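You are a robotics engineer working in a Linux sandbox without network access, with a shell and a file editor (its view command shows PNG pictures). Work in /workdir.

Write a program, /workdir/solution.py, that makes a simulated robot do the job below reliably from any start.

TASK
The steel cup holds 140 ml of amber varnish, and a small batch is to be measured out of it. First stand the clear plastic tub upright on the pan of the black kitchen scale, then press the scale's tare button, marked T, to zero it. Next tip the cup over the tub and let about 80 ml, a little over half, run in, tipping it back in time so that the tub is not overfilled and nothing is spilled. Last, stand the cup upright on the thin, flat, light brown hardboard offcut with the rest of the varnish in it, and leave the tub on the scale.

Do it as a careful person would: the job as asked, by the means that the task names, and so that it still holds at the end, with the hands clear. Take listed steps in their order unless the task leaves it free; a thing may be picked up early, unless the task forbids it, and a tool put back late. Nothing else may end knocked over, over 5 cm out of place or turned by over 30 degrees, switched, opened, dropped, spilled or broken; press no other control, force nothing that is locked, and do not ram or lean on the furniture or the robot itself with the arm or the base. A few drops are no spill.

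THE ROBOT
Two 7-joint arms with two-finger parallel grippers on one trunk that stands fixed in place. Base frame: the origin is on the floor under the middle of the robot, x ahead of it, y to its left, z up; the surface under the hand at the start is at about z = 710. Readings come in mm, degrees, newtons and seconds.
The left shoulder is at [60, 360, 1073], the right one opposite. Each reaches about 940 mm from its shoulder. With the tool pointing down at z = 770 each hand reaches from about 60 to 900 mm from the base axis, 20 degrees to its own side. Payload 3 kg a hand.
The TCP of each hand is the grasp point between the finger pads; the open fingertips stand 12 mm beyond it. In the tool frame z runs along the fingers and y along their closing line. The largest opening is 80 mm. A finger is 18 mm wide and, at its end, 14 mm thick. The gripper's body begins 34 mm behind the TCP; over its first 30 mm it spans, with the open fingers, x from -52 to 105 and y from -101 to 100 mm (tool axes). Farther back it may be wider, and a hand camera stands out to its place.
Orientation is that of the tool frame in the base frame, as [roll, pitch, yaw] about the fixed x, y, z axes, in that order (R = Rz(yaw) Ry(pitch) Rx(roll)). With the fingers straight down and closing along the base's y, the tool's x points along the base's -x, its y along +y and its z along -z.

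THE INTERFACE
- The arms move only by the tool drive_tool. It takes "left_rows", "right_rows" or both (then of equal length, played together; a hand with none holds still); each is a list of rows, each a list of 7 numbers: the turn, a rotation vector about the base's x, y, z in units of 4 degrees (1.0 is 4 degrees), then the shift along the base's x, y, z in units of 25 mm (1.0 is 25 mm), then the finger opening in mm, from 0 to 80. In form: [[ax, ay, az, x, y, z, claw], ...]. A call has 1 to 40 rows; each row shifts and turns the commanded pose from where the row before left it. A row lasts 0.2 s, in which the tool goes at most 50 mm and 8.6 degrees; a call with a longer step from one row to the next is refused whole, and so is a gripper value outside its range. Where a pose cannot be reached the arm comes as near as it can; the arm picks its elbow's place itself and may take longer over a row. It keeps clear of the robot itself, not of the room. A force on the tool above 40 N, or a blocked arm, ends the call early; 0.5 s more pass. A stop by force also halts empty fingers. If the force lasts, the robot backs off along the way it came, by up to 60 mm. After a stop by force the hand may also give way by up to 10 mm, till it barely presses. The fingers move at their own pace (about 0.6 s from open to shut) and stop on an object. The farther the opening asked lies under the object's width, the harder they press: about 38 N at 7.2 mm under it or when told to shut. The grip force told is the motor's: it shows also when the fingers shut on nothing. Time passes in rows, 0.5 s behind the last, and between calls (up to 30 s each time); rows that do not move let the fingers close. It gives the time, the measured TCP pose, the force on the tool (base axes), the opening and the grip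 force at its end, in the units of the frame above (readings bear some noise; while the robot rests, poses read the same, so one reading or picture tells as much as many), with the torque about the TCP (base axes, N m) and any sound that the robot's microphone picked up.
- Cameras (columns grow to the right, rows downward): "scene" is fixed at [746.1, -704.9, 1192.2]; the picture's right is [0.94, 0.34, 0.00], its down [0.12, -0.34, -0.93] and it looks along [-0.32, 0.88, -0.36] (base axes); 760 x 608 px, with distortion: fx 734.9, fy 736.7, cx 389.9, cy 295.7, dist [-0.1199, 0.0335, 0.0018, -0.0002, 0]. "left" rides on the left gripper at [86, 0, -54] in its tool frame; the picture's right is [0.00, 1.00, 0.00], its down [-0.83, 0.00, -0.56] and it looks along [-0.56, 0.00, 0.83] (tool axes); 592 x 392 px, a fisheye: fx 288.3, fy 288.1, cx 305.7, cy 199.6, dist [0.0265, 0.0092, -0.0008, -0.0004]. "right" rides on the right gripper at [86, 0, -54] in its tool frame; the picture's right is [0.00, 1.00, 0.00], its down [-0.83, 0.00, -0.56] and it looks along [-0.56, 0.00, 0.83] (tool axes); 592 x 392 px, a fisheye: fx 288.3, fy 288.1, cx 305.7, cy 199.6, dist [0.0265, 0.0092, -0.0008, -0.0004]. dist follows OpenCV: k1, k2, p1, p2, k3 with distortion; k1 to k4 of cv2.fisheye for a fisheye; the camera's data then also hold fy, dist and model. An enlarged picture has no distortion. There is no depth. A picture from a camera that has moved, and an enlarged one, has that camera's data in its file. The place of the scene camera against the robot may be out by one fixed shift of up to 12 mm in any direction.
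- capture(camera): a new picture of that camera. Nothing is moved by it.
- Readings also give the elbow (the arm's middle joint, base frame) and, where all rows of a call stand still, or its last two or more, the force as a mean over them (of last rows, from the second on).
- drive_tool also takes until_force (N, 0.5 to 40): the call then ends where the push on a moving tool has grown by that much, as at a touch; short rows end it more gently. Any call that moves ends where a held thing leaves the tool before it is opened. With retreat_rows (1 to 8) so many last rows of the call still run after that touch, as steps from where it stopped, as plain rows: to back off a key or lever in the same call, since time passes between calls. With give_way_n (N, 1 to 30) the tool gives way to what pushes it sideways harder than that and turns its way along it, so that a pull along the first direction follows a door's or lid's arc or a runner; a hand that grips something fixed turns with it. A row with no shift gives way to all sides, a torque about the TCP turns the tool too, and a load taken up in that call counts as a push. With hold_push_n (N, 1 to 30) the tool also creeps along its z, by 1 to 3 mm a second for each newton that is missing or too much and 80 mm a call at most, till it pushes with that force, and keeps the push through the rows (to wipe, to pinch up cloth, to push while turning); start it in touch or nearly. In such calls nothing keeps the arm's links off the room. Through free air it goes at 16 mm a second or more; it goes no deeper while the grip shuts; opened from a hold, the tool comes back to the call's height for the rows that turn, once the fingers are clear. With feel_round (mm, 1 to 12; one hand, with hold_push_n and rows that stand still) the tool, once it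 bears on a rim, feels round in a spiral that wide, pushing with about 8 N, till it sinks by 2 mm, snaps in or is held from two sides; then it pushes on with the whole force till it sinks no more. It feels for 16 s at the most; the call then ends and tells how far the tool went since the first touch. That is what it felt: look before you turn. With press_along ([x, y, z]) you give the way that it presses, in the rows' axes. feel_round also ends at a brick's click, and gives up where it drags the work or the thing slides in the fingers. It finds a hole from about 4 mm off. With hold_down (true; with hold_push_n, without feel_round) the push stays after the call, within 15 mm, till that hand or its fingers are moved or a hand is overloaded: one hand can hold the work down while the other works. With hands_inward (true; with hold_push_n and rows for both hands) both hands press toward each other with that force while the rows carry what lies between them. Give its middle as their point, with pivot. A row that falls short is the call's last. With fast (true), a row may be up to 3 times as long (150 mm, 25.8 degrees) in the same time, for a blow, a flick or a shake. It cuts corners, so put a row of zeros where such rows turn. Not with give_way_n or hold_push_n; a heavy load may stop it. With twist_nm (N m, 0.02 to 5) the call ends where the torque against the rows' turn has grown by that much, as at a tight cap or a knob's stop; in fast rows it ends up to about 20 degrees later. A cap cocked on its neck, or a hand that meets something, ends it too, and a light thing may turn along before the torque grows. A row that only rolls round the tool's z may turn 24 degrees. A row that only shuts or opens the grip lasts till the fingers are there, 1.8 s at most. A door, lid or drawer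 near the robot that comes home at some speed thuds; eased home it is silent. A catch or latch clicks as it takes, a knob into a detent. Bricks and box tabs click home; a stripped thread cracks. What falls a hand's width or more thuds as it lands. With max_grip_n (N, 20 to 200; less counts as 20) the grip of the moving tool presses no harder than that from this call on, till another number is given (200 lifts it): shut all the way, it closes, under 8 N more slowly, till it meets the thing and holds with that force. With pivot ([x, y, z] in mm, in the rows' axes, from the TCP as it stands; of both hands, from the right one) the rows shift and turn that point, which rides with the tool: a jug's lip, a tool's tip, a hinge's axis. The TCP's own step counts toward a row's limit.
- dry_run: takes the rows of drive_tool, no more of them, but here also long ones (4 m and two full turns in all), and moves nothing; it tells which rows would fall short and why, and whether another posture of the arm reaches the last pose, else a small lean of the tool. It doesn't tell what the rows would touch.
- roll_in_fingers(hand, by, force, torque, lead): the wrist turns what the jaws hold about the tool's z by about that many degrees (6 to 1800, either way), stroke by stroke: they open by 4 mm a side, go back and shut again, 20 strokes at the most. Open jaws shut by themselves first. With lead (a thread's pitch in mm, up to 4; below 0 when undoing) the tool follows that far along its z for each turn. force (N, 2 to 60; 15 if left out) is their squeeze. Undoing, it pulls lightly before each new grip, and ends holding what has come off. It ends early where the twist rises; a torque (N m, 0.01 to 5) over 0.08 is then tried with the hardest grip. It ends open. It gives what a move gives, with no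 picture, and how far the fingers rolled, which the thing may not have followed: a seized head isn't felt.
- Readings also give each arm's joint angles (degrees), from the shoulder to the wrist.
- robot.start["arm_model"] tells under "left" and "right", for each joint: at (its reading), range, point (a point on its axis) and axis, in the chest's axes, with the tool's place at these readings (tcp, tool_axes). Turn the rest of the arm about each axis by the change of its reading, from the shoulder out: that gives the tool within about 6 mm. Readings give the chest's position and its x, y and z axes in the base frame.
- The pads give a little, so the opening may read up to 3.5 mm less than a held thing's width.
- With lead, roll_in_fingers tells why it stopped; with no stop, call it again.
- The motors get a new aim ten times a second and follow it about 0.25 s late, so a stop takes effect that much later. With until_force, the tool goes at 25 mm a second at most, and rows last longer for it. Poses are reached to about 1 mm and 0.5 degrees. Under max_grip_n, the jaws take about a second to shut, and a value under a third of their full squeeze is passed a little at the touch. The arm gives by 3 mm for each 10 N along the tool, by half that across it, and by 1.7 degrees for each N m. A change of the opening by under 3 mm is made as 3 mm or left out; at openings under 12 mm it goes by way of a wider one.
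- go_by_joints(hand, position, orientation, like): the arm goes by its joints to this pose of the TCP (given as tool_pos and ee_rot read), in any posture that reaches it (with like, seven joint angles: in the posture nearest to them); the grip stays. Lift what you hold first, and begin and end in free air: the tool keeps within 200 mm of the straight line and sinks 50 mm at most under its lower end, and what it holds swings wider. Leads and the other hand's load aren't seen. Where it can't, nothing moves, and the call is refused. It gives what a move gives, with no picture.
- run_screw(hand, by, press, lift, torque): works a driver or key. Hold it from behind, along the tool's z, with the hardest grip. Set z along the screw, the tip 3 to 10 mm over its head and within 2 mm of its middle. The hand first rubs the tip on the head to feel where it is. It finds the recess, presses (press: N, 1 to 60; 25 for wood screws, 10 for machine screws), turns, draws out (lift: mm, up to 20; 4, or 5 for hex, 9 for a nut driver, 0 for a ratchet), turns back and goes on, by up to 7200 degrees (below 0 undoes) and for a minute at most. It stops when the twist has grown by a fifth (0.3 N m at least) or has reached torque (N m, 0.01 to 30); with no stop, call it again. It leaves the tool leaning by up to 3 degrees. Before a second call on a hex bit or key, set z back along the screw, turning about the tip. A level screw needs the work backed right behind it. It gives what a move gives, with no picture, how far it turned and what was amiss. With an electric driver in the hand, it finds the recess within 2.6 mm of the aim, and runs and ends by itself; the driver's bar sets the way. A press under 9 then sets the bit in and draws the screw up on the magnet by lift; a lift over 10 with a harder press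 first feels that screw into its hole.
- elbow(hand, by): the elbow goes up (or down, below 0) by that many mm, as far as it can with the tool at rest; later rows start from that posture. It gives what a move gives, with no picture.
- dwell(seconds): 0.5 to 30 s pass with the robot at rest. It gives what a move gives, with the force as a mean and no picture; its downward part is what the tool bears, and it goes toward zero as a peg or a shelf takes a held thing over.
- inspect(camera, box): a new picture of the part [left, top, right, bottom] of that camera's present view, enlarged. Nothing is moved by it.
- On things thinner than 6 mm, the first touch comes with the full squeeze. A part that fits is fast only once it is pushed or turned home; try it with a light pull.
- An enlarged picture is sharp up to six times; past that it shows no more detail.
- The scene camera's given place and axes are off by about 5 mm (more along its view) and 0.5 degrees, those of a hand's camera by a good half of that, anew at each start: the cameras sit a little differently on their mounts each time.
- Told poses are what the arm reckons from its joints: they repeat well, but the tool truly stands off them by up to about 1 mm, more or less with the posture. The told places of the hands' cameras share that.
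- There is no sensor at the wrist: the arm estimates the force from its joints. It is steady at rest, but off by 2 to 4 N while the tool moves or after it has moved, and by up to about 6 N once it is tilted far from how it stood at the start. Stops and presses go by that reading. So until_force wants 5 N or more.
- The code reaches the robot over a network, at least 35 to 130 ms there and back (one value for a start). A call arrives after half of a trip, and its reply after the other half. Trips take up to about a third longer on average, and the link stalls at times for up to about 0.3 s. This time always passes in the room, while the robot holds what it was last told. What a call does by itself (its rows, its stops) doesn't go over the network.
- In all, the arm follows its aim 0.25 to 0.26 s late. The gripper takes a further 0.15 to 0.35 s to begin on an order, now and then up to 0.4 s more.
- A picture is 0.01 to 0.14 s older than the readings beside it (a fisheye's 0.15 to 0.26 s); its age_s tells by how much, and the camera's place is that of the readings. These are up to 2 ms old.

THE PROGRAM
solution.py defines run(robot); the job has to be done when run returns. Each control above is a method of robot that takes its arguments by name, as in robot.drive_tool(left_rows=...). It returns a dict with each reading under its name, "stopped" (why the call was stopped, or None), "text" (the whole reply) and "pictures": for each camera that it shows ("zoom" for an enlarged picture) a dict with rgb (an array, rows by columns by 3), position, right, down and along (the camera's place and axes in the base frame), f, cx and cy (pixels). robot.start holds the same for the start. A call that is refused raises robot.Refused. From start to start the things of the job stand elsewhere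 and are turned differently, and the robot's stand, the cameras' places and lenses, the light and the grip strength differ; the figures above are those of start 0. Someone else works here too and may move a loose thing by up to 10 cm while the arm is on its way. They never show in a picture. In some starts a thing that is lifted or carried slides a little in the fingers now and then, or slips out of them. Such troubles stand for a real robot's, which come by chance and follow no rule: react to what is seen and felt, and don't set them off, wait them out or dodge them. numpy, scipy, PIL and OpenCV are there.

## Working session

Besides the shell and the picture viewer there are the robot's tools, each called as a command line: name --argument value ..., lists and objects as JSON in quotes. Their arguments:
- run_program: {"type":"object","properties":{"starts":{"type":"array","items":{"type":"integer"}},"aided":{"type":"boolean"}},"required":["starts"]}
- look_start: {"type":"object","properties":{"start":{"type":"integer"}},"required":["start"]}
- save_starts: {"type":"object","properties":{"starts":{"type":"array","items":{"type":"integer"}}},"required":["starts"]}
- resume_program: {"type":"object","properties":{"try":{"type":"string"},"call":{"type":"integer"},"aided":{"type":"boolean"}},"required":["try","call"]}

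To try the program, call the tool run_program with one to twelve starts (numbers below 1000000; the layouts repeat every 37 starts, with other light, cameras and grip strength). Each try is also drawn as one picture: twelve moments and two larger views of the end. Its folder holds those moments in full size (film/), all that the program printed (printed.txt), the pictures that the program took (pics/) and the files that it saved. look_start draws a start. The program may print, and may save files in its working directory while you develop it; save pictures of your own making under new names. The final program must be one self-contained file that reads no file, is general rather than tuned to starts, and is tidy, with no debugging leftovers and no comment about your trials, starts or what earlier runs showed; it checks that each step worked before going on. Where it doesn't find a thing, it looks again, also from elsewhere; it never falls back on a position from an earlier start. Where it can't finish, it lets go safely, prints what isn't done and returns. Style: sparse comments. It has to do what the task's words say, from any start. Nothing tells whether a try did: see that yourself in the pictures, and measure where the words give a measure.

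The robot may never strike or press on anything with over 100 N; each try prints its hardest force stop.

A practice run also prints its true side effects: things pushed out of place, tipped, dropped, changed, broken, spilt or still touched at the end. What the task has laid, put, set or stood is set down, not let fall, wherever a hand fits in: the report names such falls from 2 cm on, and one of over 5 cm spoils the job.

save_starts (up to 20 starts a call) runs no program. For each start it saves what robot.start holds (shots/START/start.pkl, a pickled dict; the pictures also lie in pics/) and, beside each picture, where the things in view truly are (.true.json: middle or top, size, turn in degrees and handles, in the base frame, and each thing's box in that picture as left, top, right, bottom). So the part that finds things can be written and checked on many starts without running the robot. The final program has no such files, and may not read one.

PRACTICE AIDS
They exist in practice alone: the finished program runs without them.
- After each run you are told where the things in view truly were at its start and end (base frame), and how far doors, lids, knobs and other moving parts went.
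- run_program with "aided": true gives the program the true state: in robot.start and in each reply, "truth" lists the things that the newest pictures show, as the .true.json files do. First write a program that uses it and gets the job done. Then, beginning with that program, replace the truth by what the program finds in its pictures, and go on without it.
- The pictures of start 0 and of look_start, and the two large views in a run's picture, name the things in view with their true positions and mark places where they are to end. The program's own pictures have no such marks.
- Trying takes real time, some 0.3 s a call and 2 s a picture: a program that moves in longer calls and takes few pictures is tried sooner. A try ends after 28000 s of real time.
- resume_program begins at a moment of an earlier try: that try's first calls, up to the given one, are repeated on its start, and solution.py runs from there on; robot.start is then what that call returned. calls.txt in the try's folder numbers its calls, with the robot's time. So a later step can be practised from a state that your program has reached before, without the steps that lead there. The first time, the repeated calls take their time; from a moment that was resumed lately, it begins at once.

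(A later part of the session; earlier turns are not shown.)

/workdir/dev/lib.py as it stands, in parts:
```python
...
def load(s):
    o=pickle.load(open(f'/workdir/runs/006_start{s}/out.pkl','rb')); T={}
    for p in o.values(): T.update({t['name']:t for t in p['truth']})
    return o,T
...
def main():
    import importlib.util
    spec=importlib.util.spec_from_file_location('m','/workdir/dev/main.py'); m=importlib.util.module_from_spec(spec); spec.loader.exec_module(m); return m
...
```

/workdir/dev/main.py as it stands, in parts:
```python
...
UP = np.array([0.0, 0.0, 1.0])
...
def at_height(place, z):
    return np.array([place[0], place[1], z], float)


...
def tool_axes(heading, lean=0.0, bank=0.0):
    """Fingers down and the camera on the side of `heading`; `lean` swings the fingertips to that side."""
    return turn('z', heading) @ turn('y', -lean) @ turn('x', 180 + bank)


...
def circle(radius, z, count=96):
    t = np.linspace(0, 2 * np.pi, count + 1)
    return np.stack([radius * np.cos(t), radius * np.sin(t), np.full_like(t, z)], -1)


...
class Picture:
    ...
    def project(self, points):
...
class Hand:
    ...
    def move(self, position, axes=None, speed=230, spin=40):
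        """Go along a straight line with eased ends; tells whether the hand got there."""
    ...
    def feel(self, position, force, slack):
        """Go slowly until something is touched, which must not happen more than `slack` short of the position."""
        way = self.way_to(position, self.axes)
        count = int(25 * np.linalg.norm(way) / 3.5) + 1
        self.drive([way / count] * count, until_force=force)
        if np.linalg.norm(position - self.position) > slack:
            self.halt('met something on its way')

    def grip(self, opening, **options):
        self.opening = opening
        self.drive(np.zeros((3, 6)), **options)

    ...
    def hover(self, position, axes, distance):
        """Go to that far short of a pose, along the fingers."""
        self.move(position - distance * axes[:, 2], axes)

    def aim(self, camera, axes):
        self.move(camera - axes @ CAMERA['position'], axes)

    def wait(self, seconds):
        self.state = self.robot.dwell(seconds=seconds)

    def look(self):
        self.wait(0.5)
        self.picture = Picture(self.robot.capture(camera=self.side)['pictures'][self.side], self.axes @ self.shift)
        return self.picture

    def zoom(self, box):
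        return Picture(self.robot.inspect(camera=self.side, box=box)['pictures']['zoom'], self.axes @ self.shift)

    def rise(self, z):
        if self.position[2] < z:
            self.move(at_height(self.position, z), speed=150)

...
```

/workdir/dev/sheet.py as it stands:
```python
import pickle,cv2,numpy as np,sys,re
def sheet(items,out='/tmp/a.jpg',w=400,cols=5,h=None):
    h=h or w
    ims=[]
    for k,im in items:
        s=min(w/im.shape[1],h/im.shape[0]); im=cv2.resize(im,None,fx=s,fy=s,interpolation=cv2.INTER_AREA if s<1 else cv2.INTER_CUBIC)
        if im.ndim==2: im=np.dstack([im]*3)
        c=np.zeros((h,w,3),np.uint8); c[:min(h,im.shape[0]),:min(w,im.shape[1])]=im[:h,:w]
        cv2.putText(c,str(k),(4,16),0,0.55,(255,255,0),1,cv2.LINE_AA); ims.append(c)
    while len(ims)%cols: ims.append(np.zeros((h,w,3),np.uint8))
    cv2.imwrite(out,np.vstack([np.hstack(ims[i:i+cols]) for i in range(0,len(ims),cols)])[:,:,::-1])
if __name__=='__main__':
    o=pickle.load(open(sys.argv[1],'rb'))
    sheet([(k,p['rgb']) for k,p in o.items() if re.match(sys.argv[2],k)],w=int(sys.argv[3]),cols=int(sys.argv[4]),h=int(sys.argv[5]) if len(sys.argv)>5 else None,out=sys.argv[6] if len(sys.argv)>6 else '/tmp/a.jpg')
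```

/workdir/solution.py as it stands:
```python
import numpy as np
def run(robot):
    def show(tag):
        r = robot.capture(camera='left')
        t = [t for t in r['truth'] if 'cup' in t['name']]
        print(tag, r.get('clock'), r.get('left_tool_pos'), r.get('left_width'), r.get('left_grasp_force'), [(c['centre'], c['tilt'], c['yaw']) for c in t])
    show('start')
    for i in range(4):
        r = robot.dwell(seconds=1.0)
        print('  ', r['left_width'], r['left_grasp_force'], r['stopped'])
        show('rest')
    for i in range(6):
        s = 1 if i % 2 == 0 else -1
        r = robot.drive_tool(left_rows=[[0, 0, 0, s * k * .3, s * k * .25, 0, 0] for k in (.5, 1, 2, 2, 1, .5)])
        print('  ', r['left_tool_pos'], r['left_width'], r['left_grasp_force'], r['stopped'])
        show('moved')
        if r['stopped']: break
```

resume_program --try "017_start24" --call 76 --aided true

```text
start 24: the program ran to its end; ended at 127 s after 11 calls; force stops 0; side effects: varnish cup tipped; spilled 84 ml or g; something was spilt; picture: runs/018_start24/film.png
truly, at the start (base frame, mm): clear plastic tub middle [518.0, -238.0, 732.0], turned -70.0 degrees; kitchen scale pan top [718.0, 70.0, 728.0], turned -90.0 degrees; kitchen scale tare button middle [614.0, 15.0, 729.0], slid to -0.0 (shut 0.0, open 2.0); steel varnish cup middle [484.0, -49.0, 742.0], turned 172.0 degrees; hardboard offcut middle [271.0, 139.0, 712.0], turned -79.0 degrees; vice jaw middle [532.0, 350.0, 780.0], slid to 0.0 (shut 0.0, open 80.0); kitchen scale middle [700.0, 70.0, 719.0], turned -90.0 degrees; paint brush middle [780.0, 310.0, 718.0], turned -177.0 degrees; vice screw bar middle [532.0, 425.0, 756.0], turned to 0.0 degrees (shut 0.0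, open 200.0); lid middle [900.0, 60.0, 829.0], turned -90.0 degrees; cotton rag middle [573.0, -433.0, 715.0], its own corners [[658.0, -333.0, 711.0], [481.0, -339.0, 714.0], [482.0, -531.0, 713.0], [664.0, -529.0, 712.0]], 87% lying open; oil can middle [950.0, 220.0, 803.0], turned -120.0 degrees; tin of insulating varnish middle [900.0, 60.0, 768.0], turned -90.0 degrees; reel of solder middle [685.0, -65.0, 725.0], turned 180.0 degrees; soldering station switch middle [743.0, -312.0, 744.0], turned to -22.0 degrees (shut -22.0, open 22.0)
truly, at the end (base frame, mm): clear plastic tub middle [700.0, 217.0, 732.0], turned -98.0 degrees; kitchen scale pan top [718.0, 70.0, 728.0], turned -90.0 degrees; kitchen scale tare button middle [614.0, 15.0, 729.0], slid to -0.0 (shut 0.0, open 2.0); steel varnish cup middle [456.0, -12.0, 741.0], turned -120.0 degrees; hardboard offcut middle [271.0, 139.0, 712.0], turned -79.0 degrees; reel of solder middle [685.0, -65.0, 725.0], turned 180.0 degrees; kitchen scale middle [700.0, 70.0, 719.0], turned -90.0 degrees; soldering iron middle [727.0, -155.0, 752.0], turned 180.0 degrees; soldering iron rest middle [740.0, -155.0, 737.0], turned 180.0 degrees; cotton rag middle [573.0, -433.0, 715.0], its own corners [[658.0, -333.0, 711.0], [481.0, -339.0, 714.0], [482.0, -531.0, 713.0], [664.0, -529.0, 712.0]], 87% lying open; vice jaw middle [532.0, 350.0, 780.0], slid to 0.0 (shut 0.0, open 80.0); lid middle [900.0, 60.0, 829.0], turned -90.0 degrees; tin of insulating varnish middle [900.0, 60.0, 768.0], turned -90.0 degrees; soldering station switch middle [743.0, -312.0, 744.0], turned to -22.0 degrees (shut -22.0, open 22.0); red test prod middle [655.0, -510.0, 718.0], turned 180.0 degrees; soldering station middle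 [820.0, -280.0, 752.0], turned 180.0 degrees
truly, parts that move: kitchen scale tare button slides from 0 (shut) to 2 (open) mm: -0 at the start, -0 to 1.6 on the way, -0 at the end; vice jaw slides from 0 (shut) to 80 (open) mm: 0 at the start, 0 to 0 on the way, 0 at the end; vice screw bar turns from 0 (shut) to 200 (open) degrees: 0 at the start, 0 to 0 on the way, 0 at the end; soldering station switch turns from -22 (shut) to 22 (open) degrees: -22 at the start, -22 to -22 on the way, -22 at the end; lab oven heat dial turns from 0 (shut) to 270 (open) degrees: -0 at the start, -0 to -0 on the way, -0 at the end
start None None None None [([483.0, -49.0, 844.0], 2, 176.0)]
   69.0 30.9 None
rest None None None None [([483.0, -49.0, 844.0], 2, 176.0)]
   69.0 31.2 None
rest None None None None [([483.0, -49.0, 844.0], 2, 176.0)]
   69.0 30.7 None
rest None None None None [([483.0, -49.0, 844.0], 2, 176.0)]
   69.0 31.2 None
rest None None None None [([483.0, -49.0, 844.0], 2, 176.0)]
   [533.7, -7.0, 861.0] 0.0 16.8 stopped in row 5 (left hand): the held thing left the tool; the commanded pose is now the measured one
moved None None None None [([456.0, -12.0, 742.0], 81, -121.0)]
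```

```bash
cd /workdir && cat > dev/t_deep.py <<'E'

def run(robot):
    h = Hand(robot, 'left')
    def show(tag):
        r = robot.capture(camera='left')
        t = [t for t in r['truth'] if 'cup' in t['name']]
        print(tag, h.state['clock'], h.position, h.width, h.state['left_grasp_force'], [(np.round(c['centre'] - h.position), c['tilt'], c['yaw']) for c in t])
    axes = tool_axes(-126, LEAN)
    h.rise(860); cup = np.array([484, -49, 710 + 62.5])
    pos = cup - DEPTH * UP
    h.hover(pos, axes, 70); h.feel(pos, 8, 9)
    h.grip(0, max_grip_n=60); show('grip')
    try:
        h.move(pos + 100 * UP, speed=90); show('lift')
        for i in range(8):
            h.move(pos + [0, 0, 100] + (i % 2 == 0) * np.array([60, 100, 0]), speed=130); show('moved')
    except Missed as e: print(e); show('end')
LEAN, DEPTH = 0, 29
E
cat dev/main.py dev/t_deep.py > solution.py
```

```text
(no output)
```

resume_program --try "017_start24" --call 71 --aided true

```text
start 24: the program ran to its end; ended at 139 s after 23 calls; force stops 0; side effects: varnish cup is still touched; picture: runs/019_start24/film.png
truly, at the start (base frame, mm): clear plastic tub middle [518.0, -238.0, 732.0], turned -70.0 degrees; kitchen scale pan top [718.0, 70.0, 728.0], turned -90.0 degrees; kitchen scale tare button middle [614.0, 15.0, 729.0], slid to -0.0 (shut 0.0, open 2.0); steel varnish cup middle [484.0, -49.0, 742.0], turned 172.0 degrees; hardboard offcut middle [271.0, 139.0, 712.0], turned -79.0 degrees; vice jaw middle [532.0, 350.0, 780.0], slid to 0.0 (shut 0.0, open 80.0); kitchen scale middle [700.0, 70.0, 719.0], turned -90.0 degrees; paint brush middle [780.0, 310.0, 718.0], turned -177.0 degrees; vice screw bar middle [532.0, 425.0, 756.0],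 turned to 0.0 degrees (shut 0.0, open 200.0); lid middle [900.0, 60.0, 829.0], turned -90.0 degrees; cotton rag middle [573.0, -433.0, 715.0], its own corners [[658.0, -333.0, 711.0], [481.0, -339.0, 714.0], [482.0, -531.0, 713.0], [664.0, -529.0, 712.0]], 87% lying open; oil can middle [950.0, 220.0, 803.0], turned -120.0 degrees; tin of insulating varnish middle [900.0, 60.0, 768.0], turned -90.0 degrees; reel of solder middle [685.0, -65.0, 725.0], turned 180.0 degrees; soldering station switch middle [743.0, -312.0, 744.0], turned to -22.0 degrees (shut -22.0, open 22.0)
truly, at the end (base frame, mm): clear plastic tub middle [700.0, 217.0, 732.0], turned -98.0 degrees; kitchen scale pan top [718.0, 70.0, 728.0], turned -90.0 degrees; kitchen scale tare button middle [614.0, 15.0, 729.0], slid to -0.0 (shut 0.0, open 2.0); steel varnish cup middle [484.0, -50.0, 828.0], turned 174.0 degrees; hardboard offcut middle [271.0, 139.0, 712.0], turned -79.0 degrees; reel of solder middle [685.0, -65.0, 725.0], turned 180.0 degrees; kitchen scale middle [700.0, 70.0, 719.0], turned -90.0 degrees; soldering iron rest middle [740.0, -155.0, 737.0], turned 180.0 degrees; soldering iron middle [727.0, -155.0, 752.0], turned 180.0 degrees; cotton rag middle [573.0, -433.0, 715.0], its own corners [[658.0, -333.0, 711.0], [481.0, -339.0, 714.0], [482.0, -531.0, 713.0], [664.0, -529.0, 712.0]], 87% lying open; soldering station switch middle [743.0, -312.0, 744.0], turned to -22.0 degrees (shut -22.0, open 22.0); red test prod middle [655.0, -510.0, 718.0], turned 180.0 degrees; vice jaw middle [532.0, 350.0, 780.0], slid to 0.0 (shut 0.0, open 80.0); soldering station middle [820.0, -280.0, 752.0], turned 180.0 degrees; lid middle [900.0, 60.0, 829.0], turned -90.0 degrees;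 wire brush middle [548.0, -739.0, 724.0], turned -94.0 degrees
truly, parts that move: kitchen scale tare button slides from 0 (shut) to 2 (open) mm: -0 at the start, -0 to 1.6 on the way, -0 at the end; vice jaw slides from 0 (shut) to 80 (open) mm: 0 at the start, 0 to 0 on the way, 0 at the end; vice screw bar turns from 0 (shut) to 200 (open) degrees: 0 at the start, 0 to 0 on the way, 0 at the end; soldering station switch turns from -22 (shut) to 22 (open) degrees: -22 at the start, -22 to -22 on the way, -22 at the end; lab oven heat dial turns from 0 (shut) to 270 (open) degrees: -0 at the start, -0 to -0 on the way, -0 at the end
grip 119.7 [484.1 -49.7 742.3] 64.2 33.8 [(array([-0.,  1., -0.]), 0, 172.0)]
lift 122.2 [483.9 -48.4 843.9] 64.2 34.1 [(array([ 0.,  0., -1.]), 0, 172.0)]
moved 124.7 [544.  51. 843.] 68.7 34.2 [(array([  0.,  -1., -15.]), 4, 174.0)]
moved 126.8 [484.3 -49.4 843. ] 68.7 34.4 [(array([  1.,  -1., -15.]), 4, 174.0)]
moved 128.8 [544.   52.  844.1] 68.7 33.8 [(array([  0.,  -2., -15.]), 4, 174.0)]
moved 130.9 [483.5 -50.2 843.3] 68.7 34.0 [(array([  0.,  -1., -15.]), 4, 174.0)]
moved 133.0 [544.3  52.3 843.3] 68.7 33.9 [(array([  1.,  -1., -15.]), 4, 174.0)]
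moved 135.0 [484.1 -50.  843.3] 68.7 34.0 [(array([  1.,  -1., -15.]), 4, 174.0)]
moved 137.1 [544.4  51.3 843.6] 68.7 34.1 [(array([  1.,  -1., -16.]), 4, 174.0)]
moved 139.1 [483.6 -48.9 843.5] 68.7 34.2 [(array([  0.,  -1., -16.]), 4, 174.0)]
```

```bash
cd /workdir && grep -n " l take_cup\| l feel" runs/016_start32/log.txt | head -3 | cut -c1-80; grep -n " 7[89]\.[0-9] s\| 8[0-2]\.[0-9] s" runs/016_start32/calls.txt;  grep -n " 9[0-5]\.[0-9] s" runs/015_start22/calls.txt
cat > dev/t_deep.py <<'E'

def run(robot):
    import pickle
    h = Hand(robot, 'left'); r = Hand(robot, 'right'); OUT = {}
    def show(tag):
        q = robot.capture(camera='left'); OUT[tag + str(len(OUT))] = dict(q['pictures']['left'], tool=(h.position, h.axes), truth=q['truth'])
        t = [t for t in q['truth'] if 'cup' in t['name']]
        print(tag, h.state['clock'], h.position, h.width, h.state['left_grasp_force'], [(np.round(c['centre'] - h.position), c['tilt'], c['yaw']) for c in t])
        return t
    axes = tool_axes(-126, LEAN)
    h.rise(860); cup = at_height(show('start')[0]['centre'], 772.5)
    pos = cup - DEPTH * UP
    h.hover(pos, axes, 125); h.wait(.5); show('far'); h.hover(pos, axes, 60); h.wait(.5); show('near'); h.feel(pos, 8, 9)
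    h.grip(0, max_grip_n=60); show('grip')
    try:
        h.move(pos + 100 * UP, speed=90); show('lift')
        for i in range(4):
            h.move(pos + [0, 0, 100] + (i % 2 == 0) * np.array([60, 130, 0]), speed=130); show('moved')
    except Missed as e: print(e); show('end')
    if PHOTO:
        h.move(np.array([480, -20, 900.]), tool_axes(180))
        r.move(np.array([470, -300, 930.]), tool_axes(90, 0)); r.aim(np.array([470, -270, 935.]), tool_axes(90, 75))
        p = r.look(); OUT['side'] = p.data
        c = p.project(h.position + [0, 0, 40]); OUT['zoom'] = r.zoom([int(c[0] - 120), int(max(c[1] - 110, 0)), int(c[0] + 120), int(c[1] + 90)]).data
        OUT['zoom']['tool'] = (h.position, h.axes)
    pickle.dump(OUT, open('deep.pkl', 'wb'))
LEAN, DEPTH, PHOTO = 0, 28, True
E
cat dev/main.py dev/t_deep.py > solution.py
```

```text
48:  76.5 l take_cup [464.6, 11.0, 802.7] w 80.1 F [2.4, -0.8, 0.4] q [ 18  30  
50:  78.5 l take_cup [462.4, 7.9, 796.4] w 80.1 F [0.2, 0.1, 0.4] q [ 19  31  14
51:  81.9 l feel [445.0, -16.5, 759.9] w 80.1 F [2.1, 0.1, 0.4] q [ 21  37  16 1
53:53 78.5 s drive_tool
54:54 81.9 s drive_tool
66:66 90.7 s drive_tool
67:67 91.7 s dwell
68:68 91.8 s capture
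69:69 92.6 s drive_tool
70:70 95.2 s drive_tool
```

resume_program --try "016_start32" --call 53 --aided true

```text
start 32: the program ran to its end; ended at 116 s after 27 calls; force stops 0; side effects: varnish cup is still touched; picture: runs/020_start32/film.png
truly, at the start (base frame, mm): clear plastic tub middle [519.0, -252.0, 732.0], turned -70.0 degrees; kitchen scale pan top [718.0, 70.0, 728.0], turned -90.0 degrees; kitchen scale tare button middle [614.0, 15.0, 729.0], slid to -0.0 (shut 0.0, open 2.0); steel varnish cup middle [444.0, -19.0, 742.0], turned -9.0 degrees; hardboard offcut middle [368.0, 270.0, 712.0], turned -33.0 degrees; vice jaw middle [532.0, 350.0, 780.0], slid to 0.0 (shut 0.0, open 80.0); cotton rag middle [573.0, -433.0, 715.0], its own corners [[658.0, -333.0, 711.0], [481.0, -339.0, 714.0], [482.0, -531.0, 713.0], [664.0, -529.0, 712.0]], 87% lying open; vice screw bar middle [532.0, 425.0, 756.0], turned to 0.0 degrees (shut 0.0, open 200.0); soldering station switch middle [743.0, -312.0, 744.0], turned to -22.0 degrees (shut -22.0, open 22.0); paint brush middle [780.0, 310.0, 718.0], turned -177.0 degrees; soldering iron middle [727.0, -155.0, 752.0], turned 180.0 degrees; soldering iron rest middle [740.0, -155.0, 737.0], turned 180.0 degrees; reel of solder middle [685.0, -65.0, 725.0], turned 180.0 degrees; red test prod middle [655.0, -510.0, 718.0], turned 180.0 degrees; soldering station middle [820.0, -280.0, 752.0], turned 180.0 degrees; kitchen scale middle [700.0, 70.0, 719.0], turned -90.0 degrees
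truly, at the end (base frame, mm): clear plastic tub middle [726.0, 79.0, 750.0], turned -81.0 degrees; kitchen scale pan top [718.0, 70.0, 728.0], turned -90.0 degrees; kitchen scale tare button middle [614.0, 15.0, 729.0], slid to -0.0 (shut 0.0, open 2.0); steel varnish cup middle [480.0, -22.0, 883.0], turned -62.0 degrees; hardboard offcut middle [368.0, 270.0, 712.0], turned -33.0 degrees; cotton rag middle [573.0, -433.0, 715.0], its own corners [[658.0, -333.0, 711.0], [481.0, -339.0, 714.0], [482.0, -531.0, 713.0], [664.0, -529.0, 712.0]], 87% lying open; reel of solder middle [685.0, -65.0, 725.0], turned 180.0 degrees; soldering station switch middle [743.0, -312.0, 744.0], turned to -22.0 degrees (shut -22.0, open 22.0); kitchen scale middle [700.0, 70.0, 719.0], turned -90.0 degrees; soldering iron rest middle [740.0, -155.0, 737.0], turned 180.0 degrees; soldering iron middle [727.0, -155.0, 752.0], turned 180.0 degrees; red test prod middle [655.0, -510.0, 718.0], turned 180.0 degrees; soldering station middle [820.0, -280.0, 752.0], turned 180.0 degrees; vice jaw middle [532.0, 350.0, 780.0], slid to 0.0 (shut 0.0, open 80.0); lid middle [900.0, 60.0, 829.0], turned -90.0 degrees
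truly, parts that move: kitchen scale tare button slides from 0 (shut) to 2 (open) mm: -0 at the start, -0 to 1.6 on the way, -0 at the end; vice jaw slides from 0 (shut) to 80 (open) mm: 0 at the start, 0 to 0 on the way, 0 at the end; vice screw bar turns from 0 (shut) to 200 (open) degrees: 0 at the start, 0 to 0 on the way, 0 at the end; soldering station switch turns from -22 (shut) to 22 (open) degrees: -22 at the start, -22 to -22 on the way, -22 at the end
start 79.9 [462.3   8.1 860. ] 80.1 0.0 [(array([ -18.,  -27., -118.]), 0, -9.0)]
far 83.3 [444.2 -19.2 869.6] 80.1 0.1 [(array([  -0.,    0., -128.]), 0, -9.0)]
near 85.6 [444.5 -18.8 804.7] 80.1 0.0 [(array([ -0.,  -0., -63.]), 0, -9.0)]
grip 91.4 [444.1 -19.1 745.1] 65.2 31.0 [(array([-0.,  0., -3.]), 0, -9.0)]
lift 93.9 [443.9 -18.7 844.6] 69.4 31.4 [(array([  0.,  -0., -18.]), 1, -9.0)]
moved 96.4 [504.5 110.6 843.8] 69.4 30.4 [(array([  0.,  -1., -18.]), 1, -9.0)]
moved 98.8 [444.1 -18.5 845. ] 69.4 31.5 [(array([  1.,  -0., -18.]), 1, -9.0)]
moved 101.3 [503.5 110.8 844.6] 69.4 30.3 [(array([  2.,  -1., -18.]), 1, -9.0)]
moved 103.8 [444.  -18.8 844.1] 69.4 30.9 [(array([  1.,  -0., -18.]), 1, -9.0)]
```

resume_program --try "015_start22" --call 69 --aided true

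```text
start 22: the program ran to its end; ended at 129 s after 27 calls; force stops 0; side effects: varnish cup is still touched; picture: runs/021_start22/film.png
truly, at the start (base frame, mm): clear plastic tub middle [524.0, -217.0, 732.0], turned -19.0 degrees; kitchen scale pan top [718.0, 70.0, 728.0], turned -90.0 degrees; kitchen scale tare button middle [614.0, 15.0, 729.0], slid to -0.0 (shut 0.0, open 2.0); steel varnish cup middle [474.0, -26.0, 742.0], turned -122.0 degrees; hardboard offcut middle [261.0, -39.0, 712.0], turned 18.0 degrees; vice jaw middle [532.0, 350.0, 780.0], slid to 0.0 (shut 0.0, open 80.0); cotton rag middle [573.0, -433.0, 715.0], its own corners [[658.0, -333.0, 711.0], [481.0, -339.0, 714.0], [482.0, -531.0, 713.0], [664.0, -529.0, 712.0]], 87% lying open; soldering station switch middle [743.0, -312.0, 744.0], turned to -22.0 degrees (shut -22.0, open 22.0); red test prod middle [655.0, -510.0, 718.0], turned 180.0 degrees; paint brush middle [780.0, 310.0, 718.0], turned -177.0 degrees; vice screw bar middle [532.0, 425.0, 756.0], turned to 0.0 degrees (shut 0.0, open 200.0); kitchen scale middle [700.0, 70.0, 719.0], turned -90.0 degrees; lid middle [900.0, 60.0, 829.0], turned -90.0 degrees; soldering station middle [820.0, -280.0, 752.0], turned 180.0 degrees; soldering iron middle [727.0, -155.0, 752.0], turned 180.0 degrees; soldering iron rest middle [740.0, -155.0, 737.0], turned 180.0 degrees
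truly, at the end (base frame, mm): clear plastic tub middle [714.0, 67.0, 750.0], turned -29.0 degrees; kitchen scale pan top [718.0, 70.0, 728.0], turned -90.0 degrees; kitchen scale tare button middle [614.0, 15.0, 729.0], slid to -0.0 (shut 0.0, open 2.0); steel varnish cup middle [479.0, -20.0, 882.0], turned -180.0 degrees; hardboard offcut middle [261.0, -39.0, 712.0], turned 18.0 degrees; cotton rag middle [573.0, -433.0, 715.0], its own corners [[658.0, -333.0, 711.0], [481.0, -339.0, 714.0], [482.0, -531.0, 713.0], [664.0, -529.0, 712.0]], 87% lying open; reel of solder middle [685.0, -65.0, 725.0], turned 180.0 degrees; kitchen scale middle [700.0, 70.0, 719.0], turned -90.0 degrees; soldering station switch middle [743.0, -312.0, 744.0], turned to -22.0 degrees (shut -22.0, open 22.0); soldering iron rest middle [740.0, -155.0, 737.0], turned 180.0 degrees; soldering iron middle [727.0, -155.0, 752.0], turned 180.0 degrees; red test prod middle [655.0, -510.0, 718.0], turned 180.0 degrees; soldering station middle [820.0, -280.0, 752.0], turned 180.0 degrees; vice jaw middle [532.0, 350.0, 780.0], slid to 0.0 (shut 0.0, open 80.0); lid middle [900.0, 60.0, 829.0], turned -90.0 degrees
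truly, parts that move: kitchen scale tare button slides from 0 (shut) to 2 (open) mm: -0 at the start, -0 to 1.4 on the way, -0 at the end; vice jaw slides from 0 (shut) to 80 (open) mm: 0 at the start, 0 to 0 on the way, 0 at the end; soldering station switch turns from -22 (shut) to 22 (open) degrees: -22 at the start, -22 to -22 on the way, -22 at the end; vice screw bar turns from 0 (shut) to 200 (open) degrees: 0 at the start, 0 to 0 on the way, 0 at the end; lab oven heat dial turns from 0 (shut) to 270 (open) degrees: -0 at the start, -0 to -0 on the way, -0 at the end
start 94.0 [493.6   1.1 859.6] 79.9 0.0 [(array([ -20.,  -27., -118.]), 0, -122.0)]
far 97.2 [474.1 -27.  869.7] 79.9 0.1 [(array([  -0.,    1., -128.]), 0, -122.0)]
near 99.5 [474.6 -25.5 804.4] 79.9 0.1 [(array([ -1.,  -0., -62.]), 0, -122.0)]
grip 105.5 [474.3 -25.4 745.1] 64.3 35.0 [(array([-0., -1., -3.]), 0, -122.0)]
lift 107.9 [474.2 -25.9 844.8] 67.9 34.8 [(array([ -0.,  -0., -19.]), 1, -126.0)]
moved 110.3 [534.3 104.3 844.9] 67.9 35.4 [(array([ -1.,  -0., -19.]), 1, -126.0)]
moved 112.7 [474.1 -26.7 844.2] 67.9 35.2 [(array([ -1.,  -0., -18.]), 1, -126.0)]
moved 115.1 [533.7 104.7 843.5] 67.9 35.0 [(array([ -1.,  -1., -18.]), 1, -126.0)]
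moved 117.5 [474.3 -26.4 844.2] 67.9 34.3 [(array([ -1.,  -1., -18.]), 1, -126.0)]
```

```bash
cd /workdir && cat > /tmp/t.py <<'E'
exec(open('/workdir/dev/lib.py').read())
m=main()
o=pickle.load(open('/workdir/runs/020_start32/deep.pkl','rb')); print(list(o))
z=o['zoom']; P=m.Picture(z); pos,R=z['tool']; im=z['rgb'].copy(); print(im.shape,z['position'])
for x in range(-60,121,20):
    for zz in range(-140,41,20):
        u=P.project(pos+R@[x,0,zz]); cv2.circle(im,(int(u[0]),int(u[1])),3 if x==0 or zz==0 else 2,(255,0,0) if x==0 or zz==0 else (0,255,0),-1)
H=im.shape[0]
row=[cv2.resize(o[k]['rgb'],(480,318)) for k in('far1','near2','grip3','lift4')]
top=np.hstack(row); im=cv2.resize(im,None,fx=800/H,fy=800/H); side=cv2.resize(o['side']['rgb'],None,fx=1.5,fy=1.5)
c=np.zeros((318+800,1920,3),np.uint8); c[:318]=top; c[318:,:im.shape[1]]=im[:800]; c[318:318+side.shape[0],1920-side.shape[1]:]=side
cv2.imwrite('/tmp/a.jpg',c[...,::-1])
E
python3 /tmp/t.py
```

```text
['start0', 'far1', 'near2', 'grip3', 'lift4', 'moved5', 'moved6', 'moved7', 'moved8', 'side', 'zoom']
(592, 592, 3) [ 469.2 -268.9  934.9]
```

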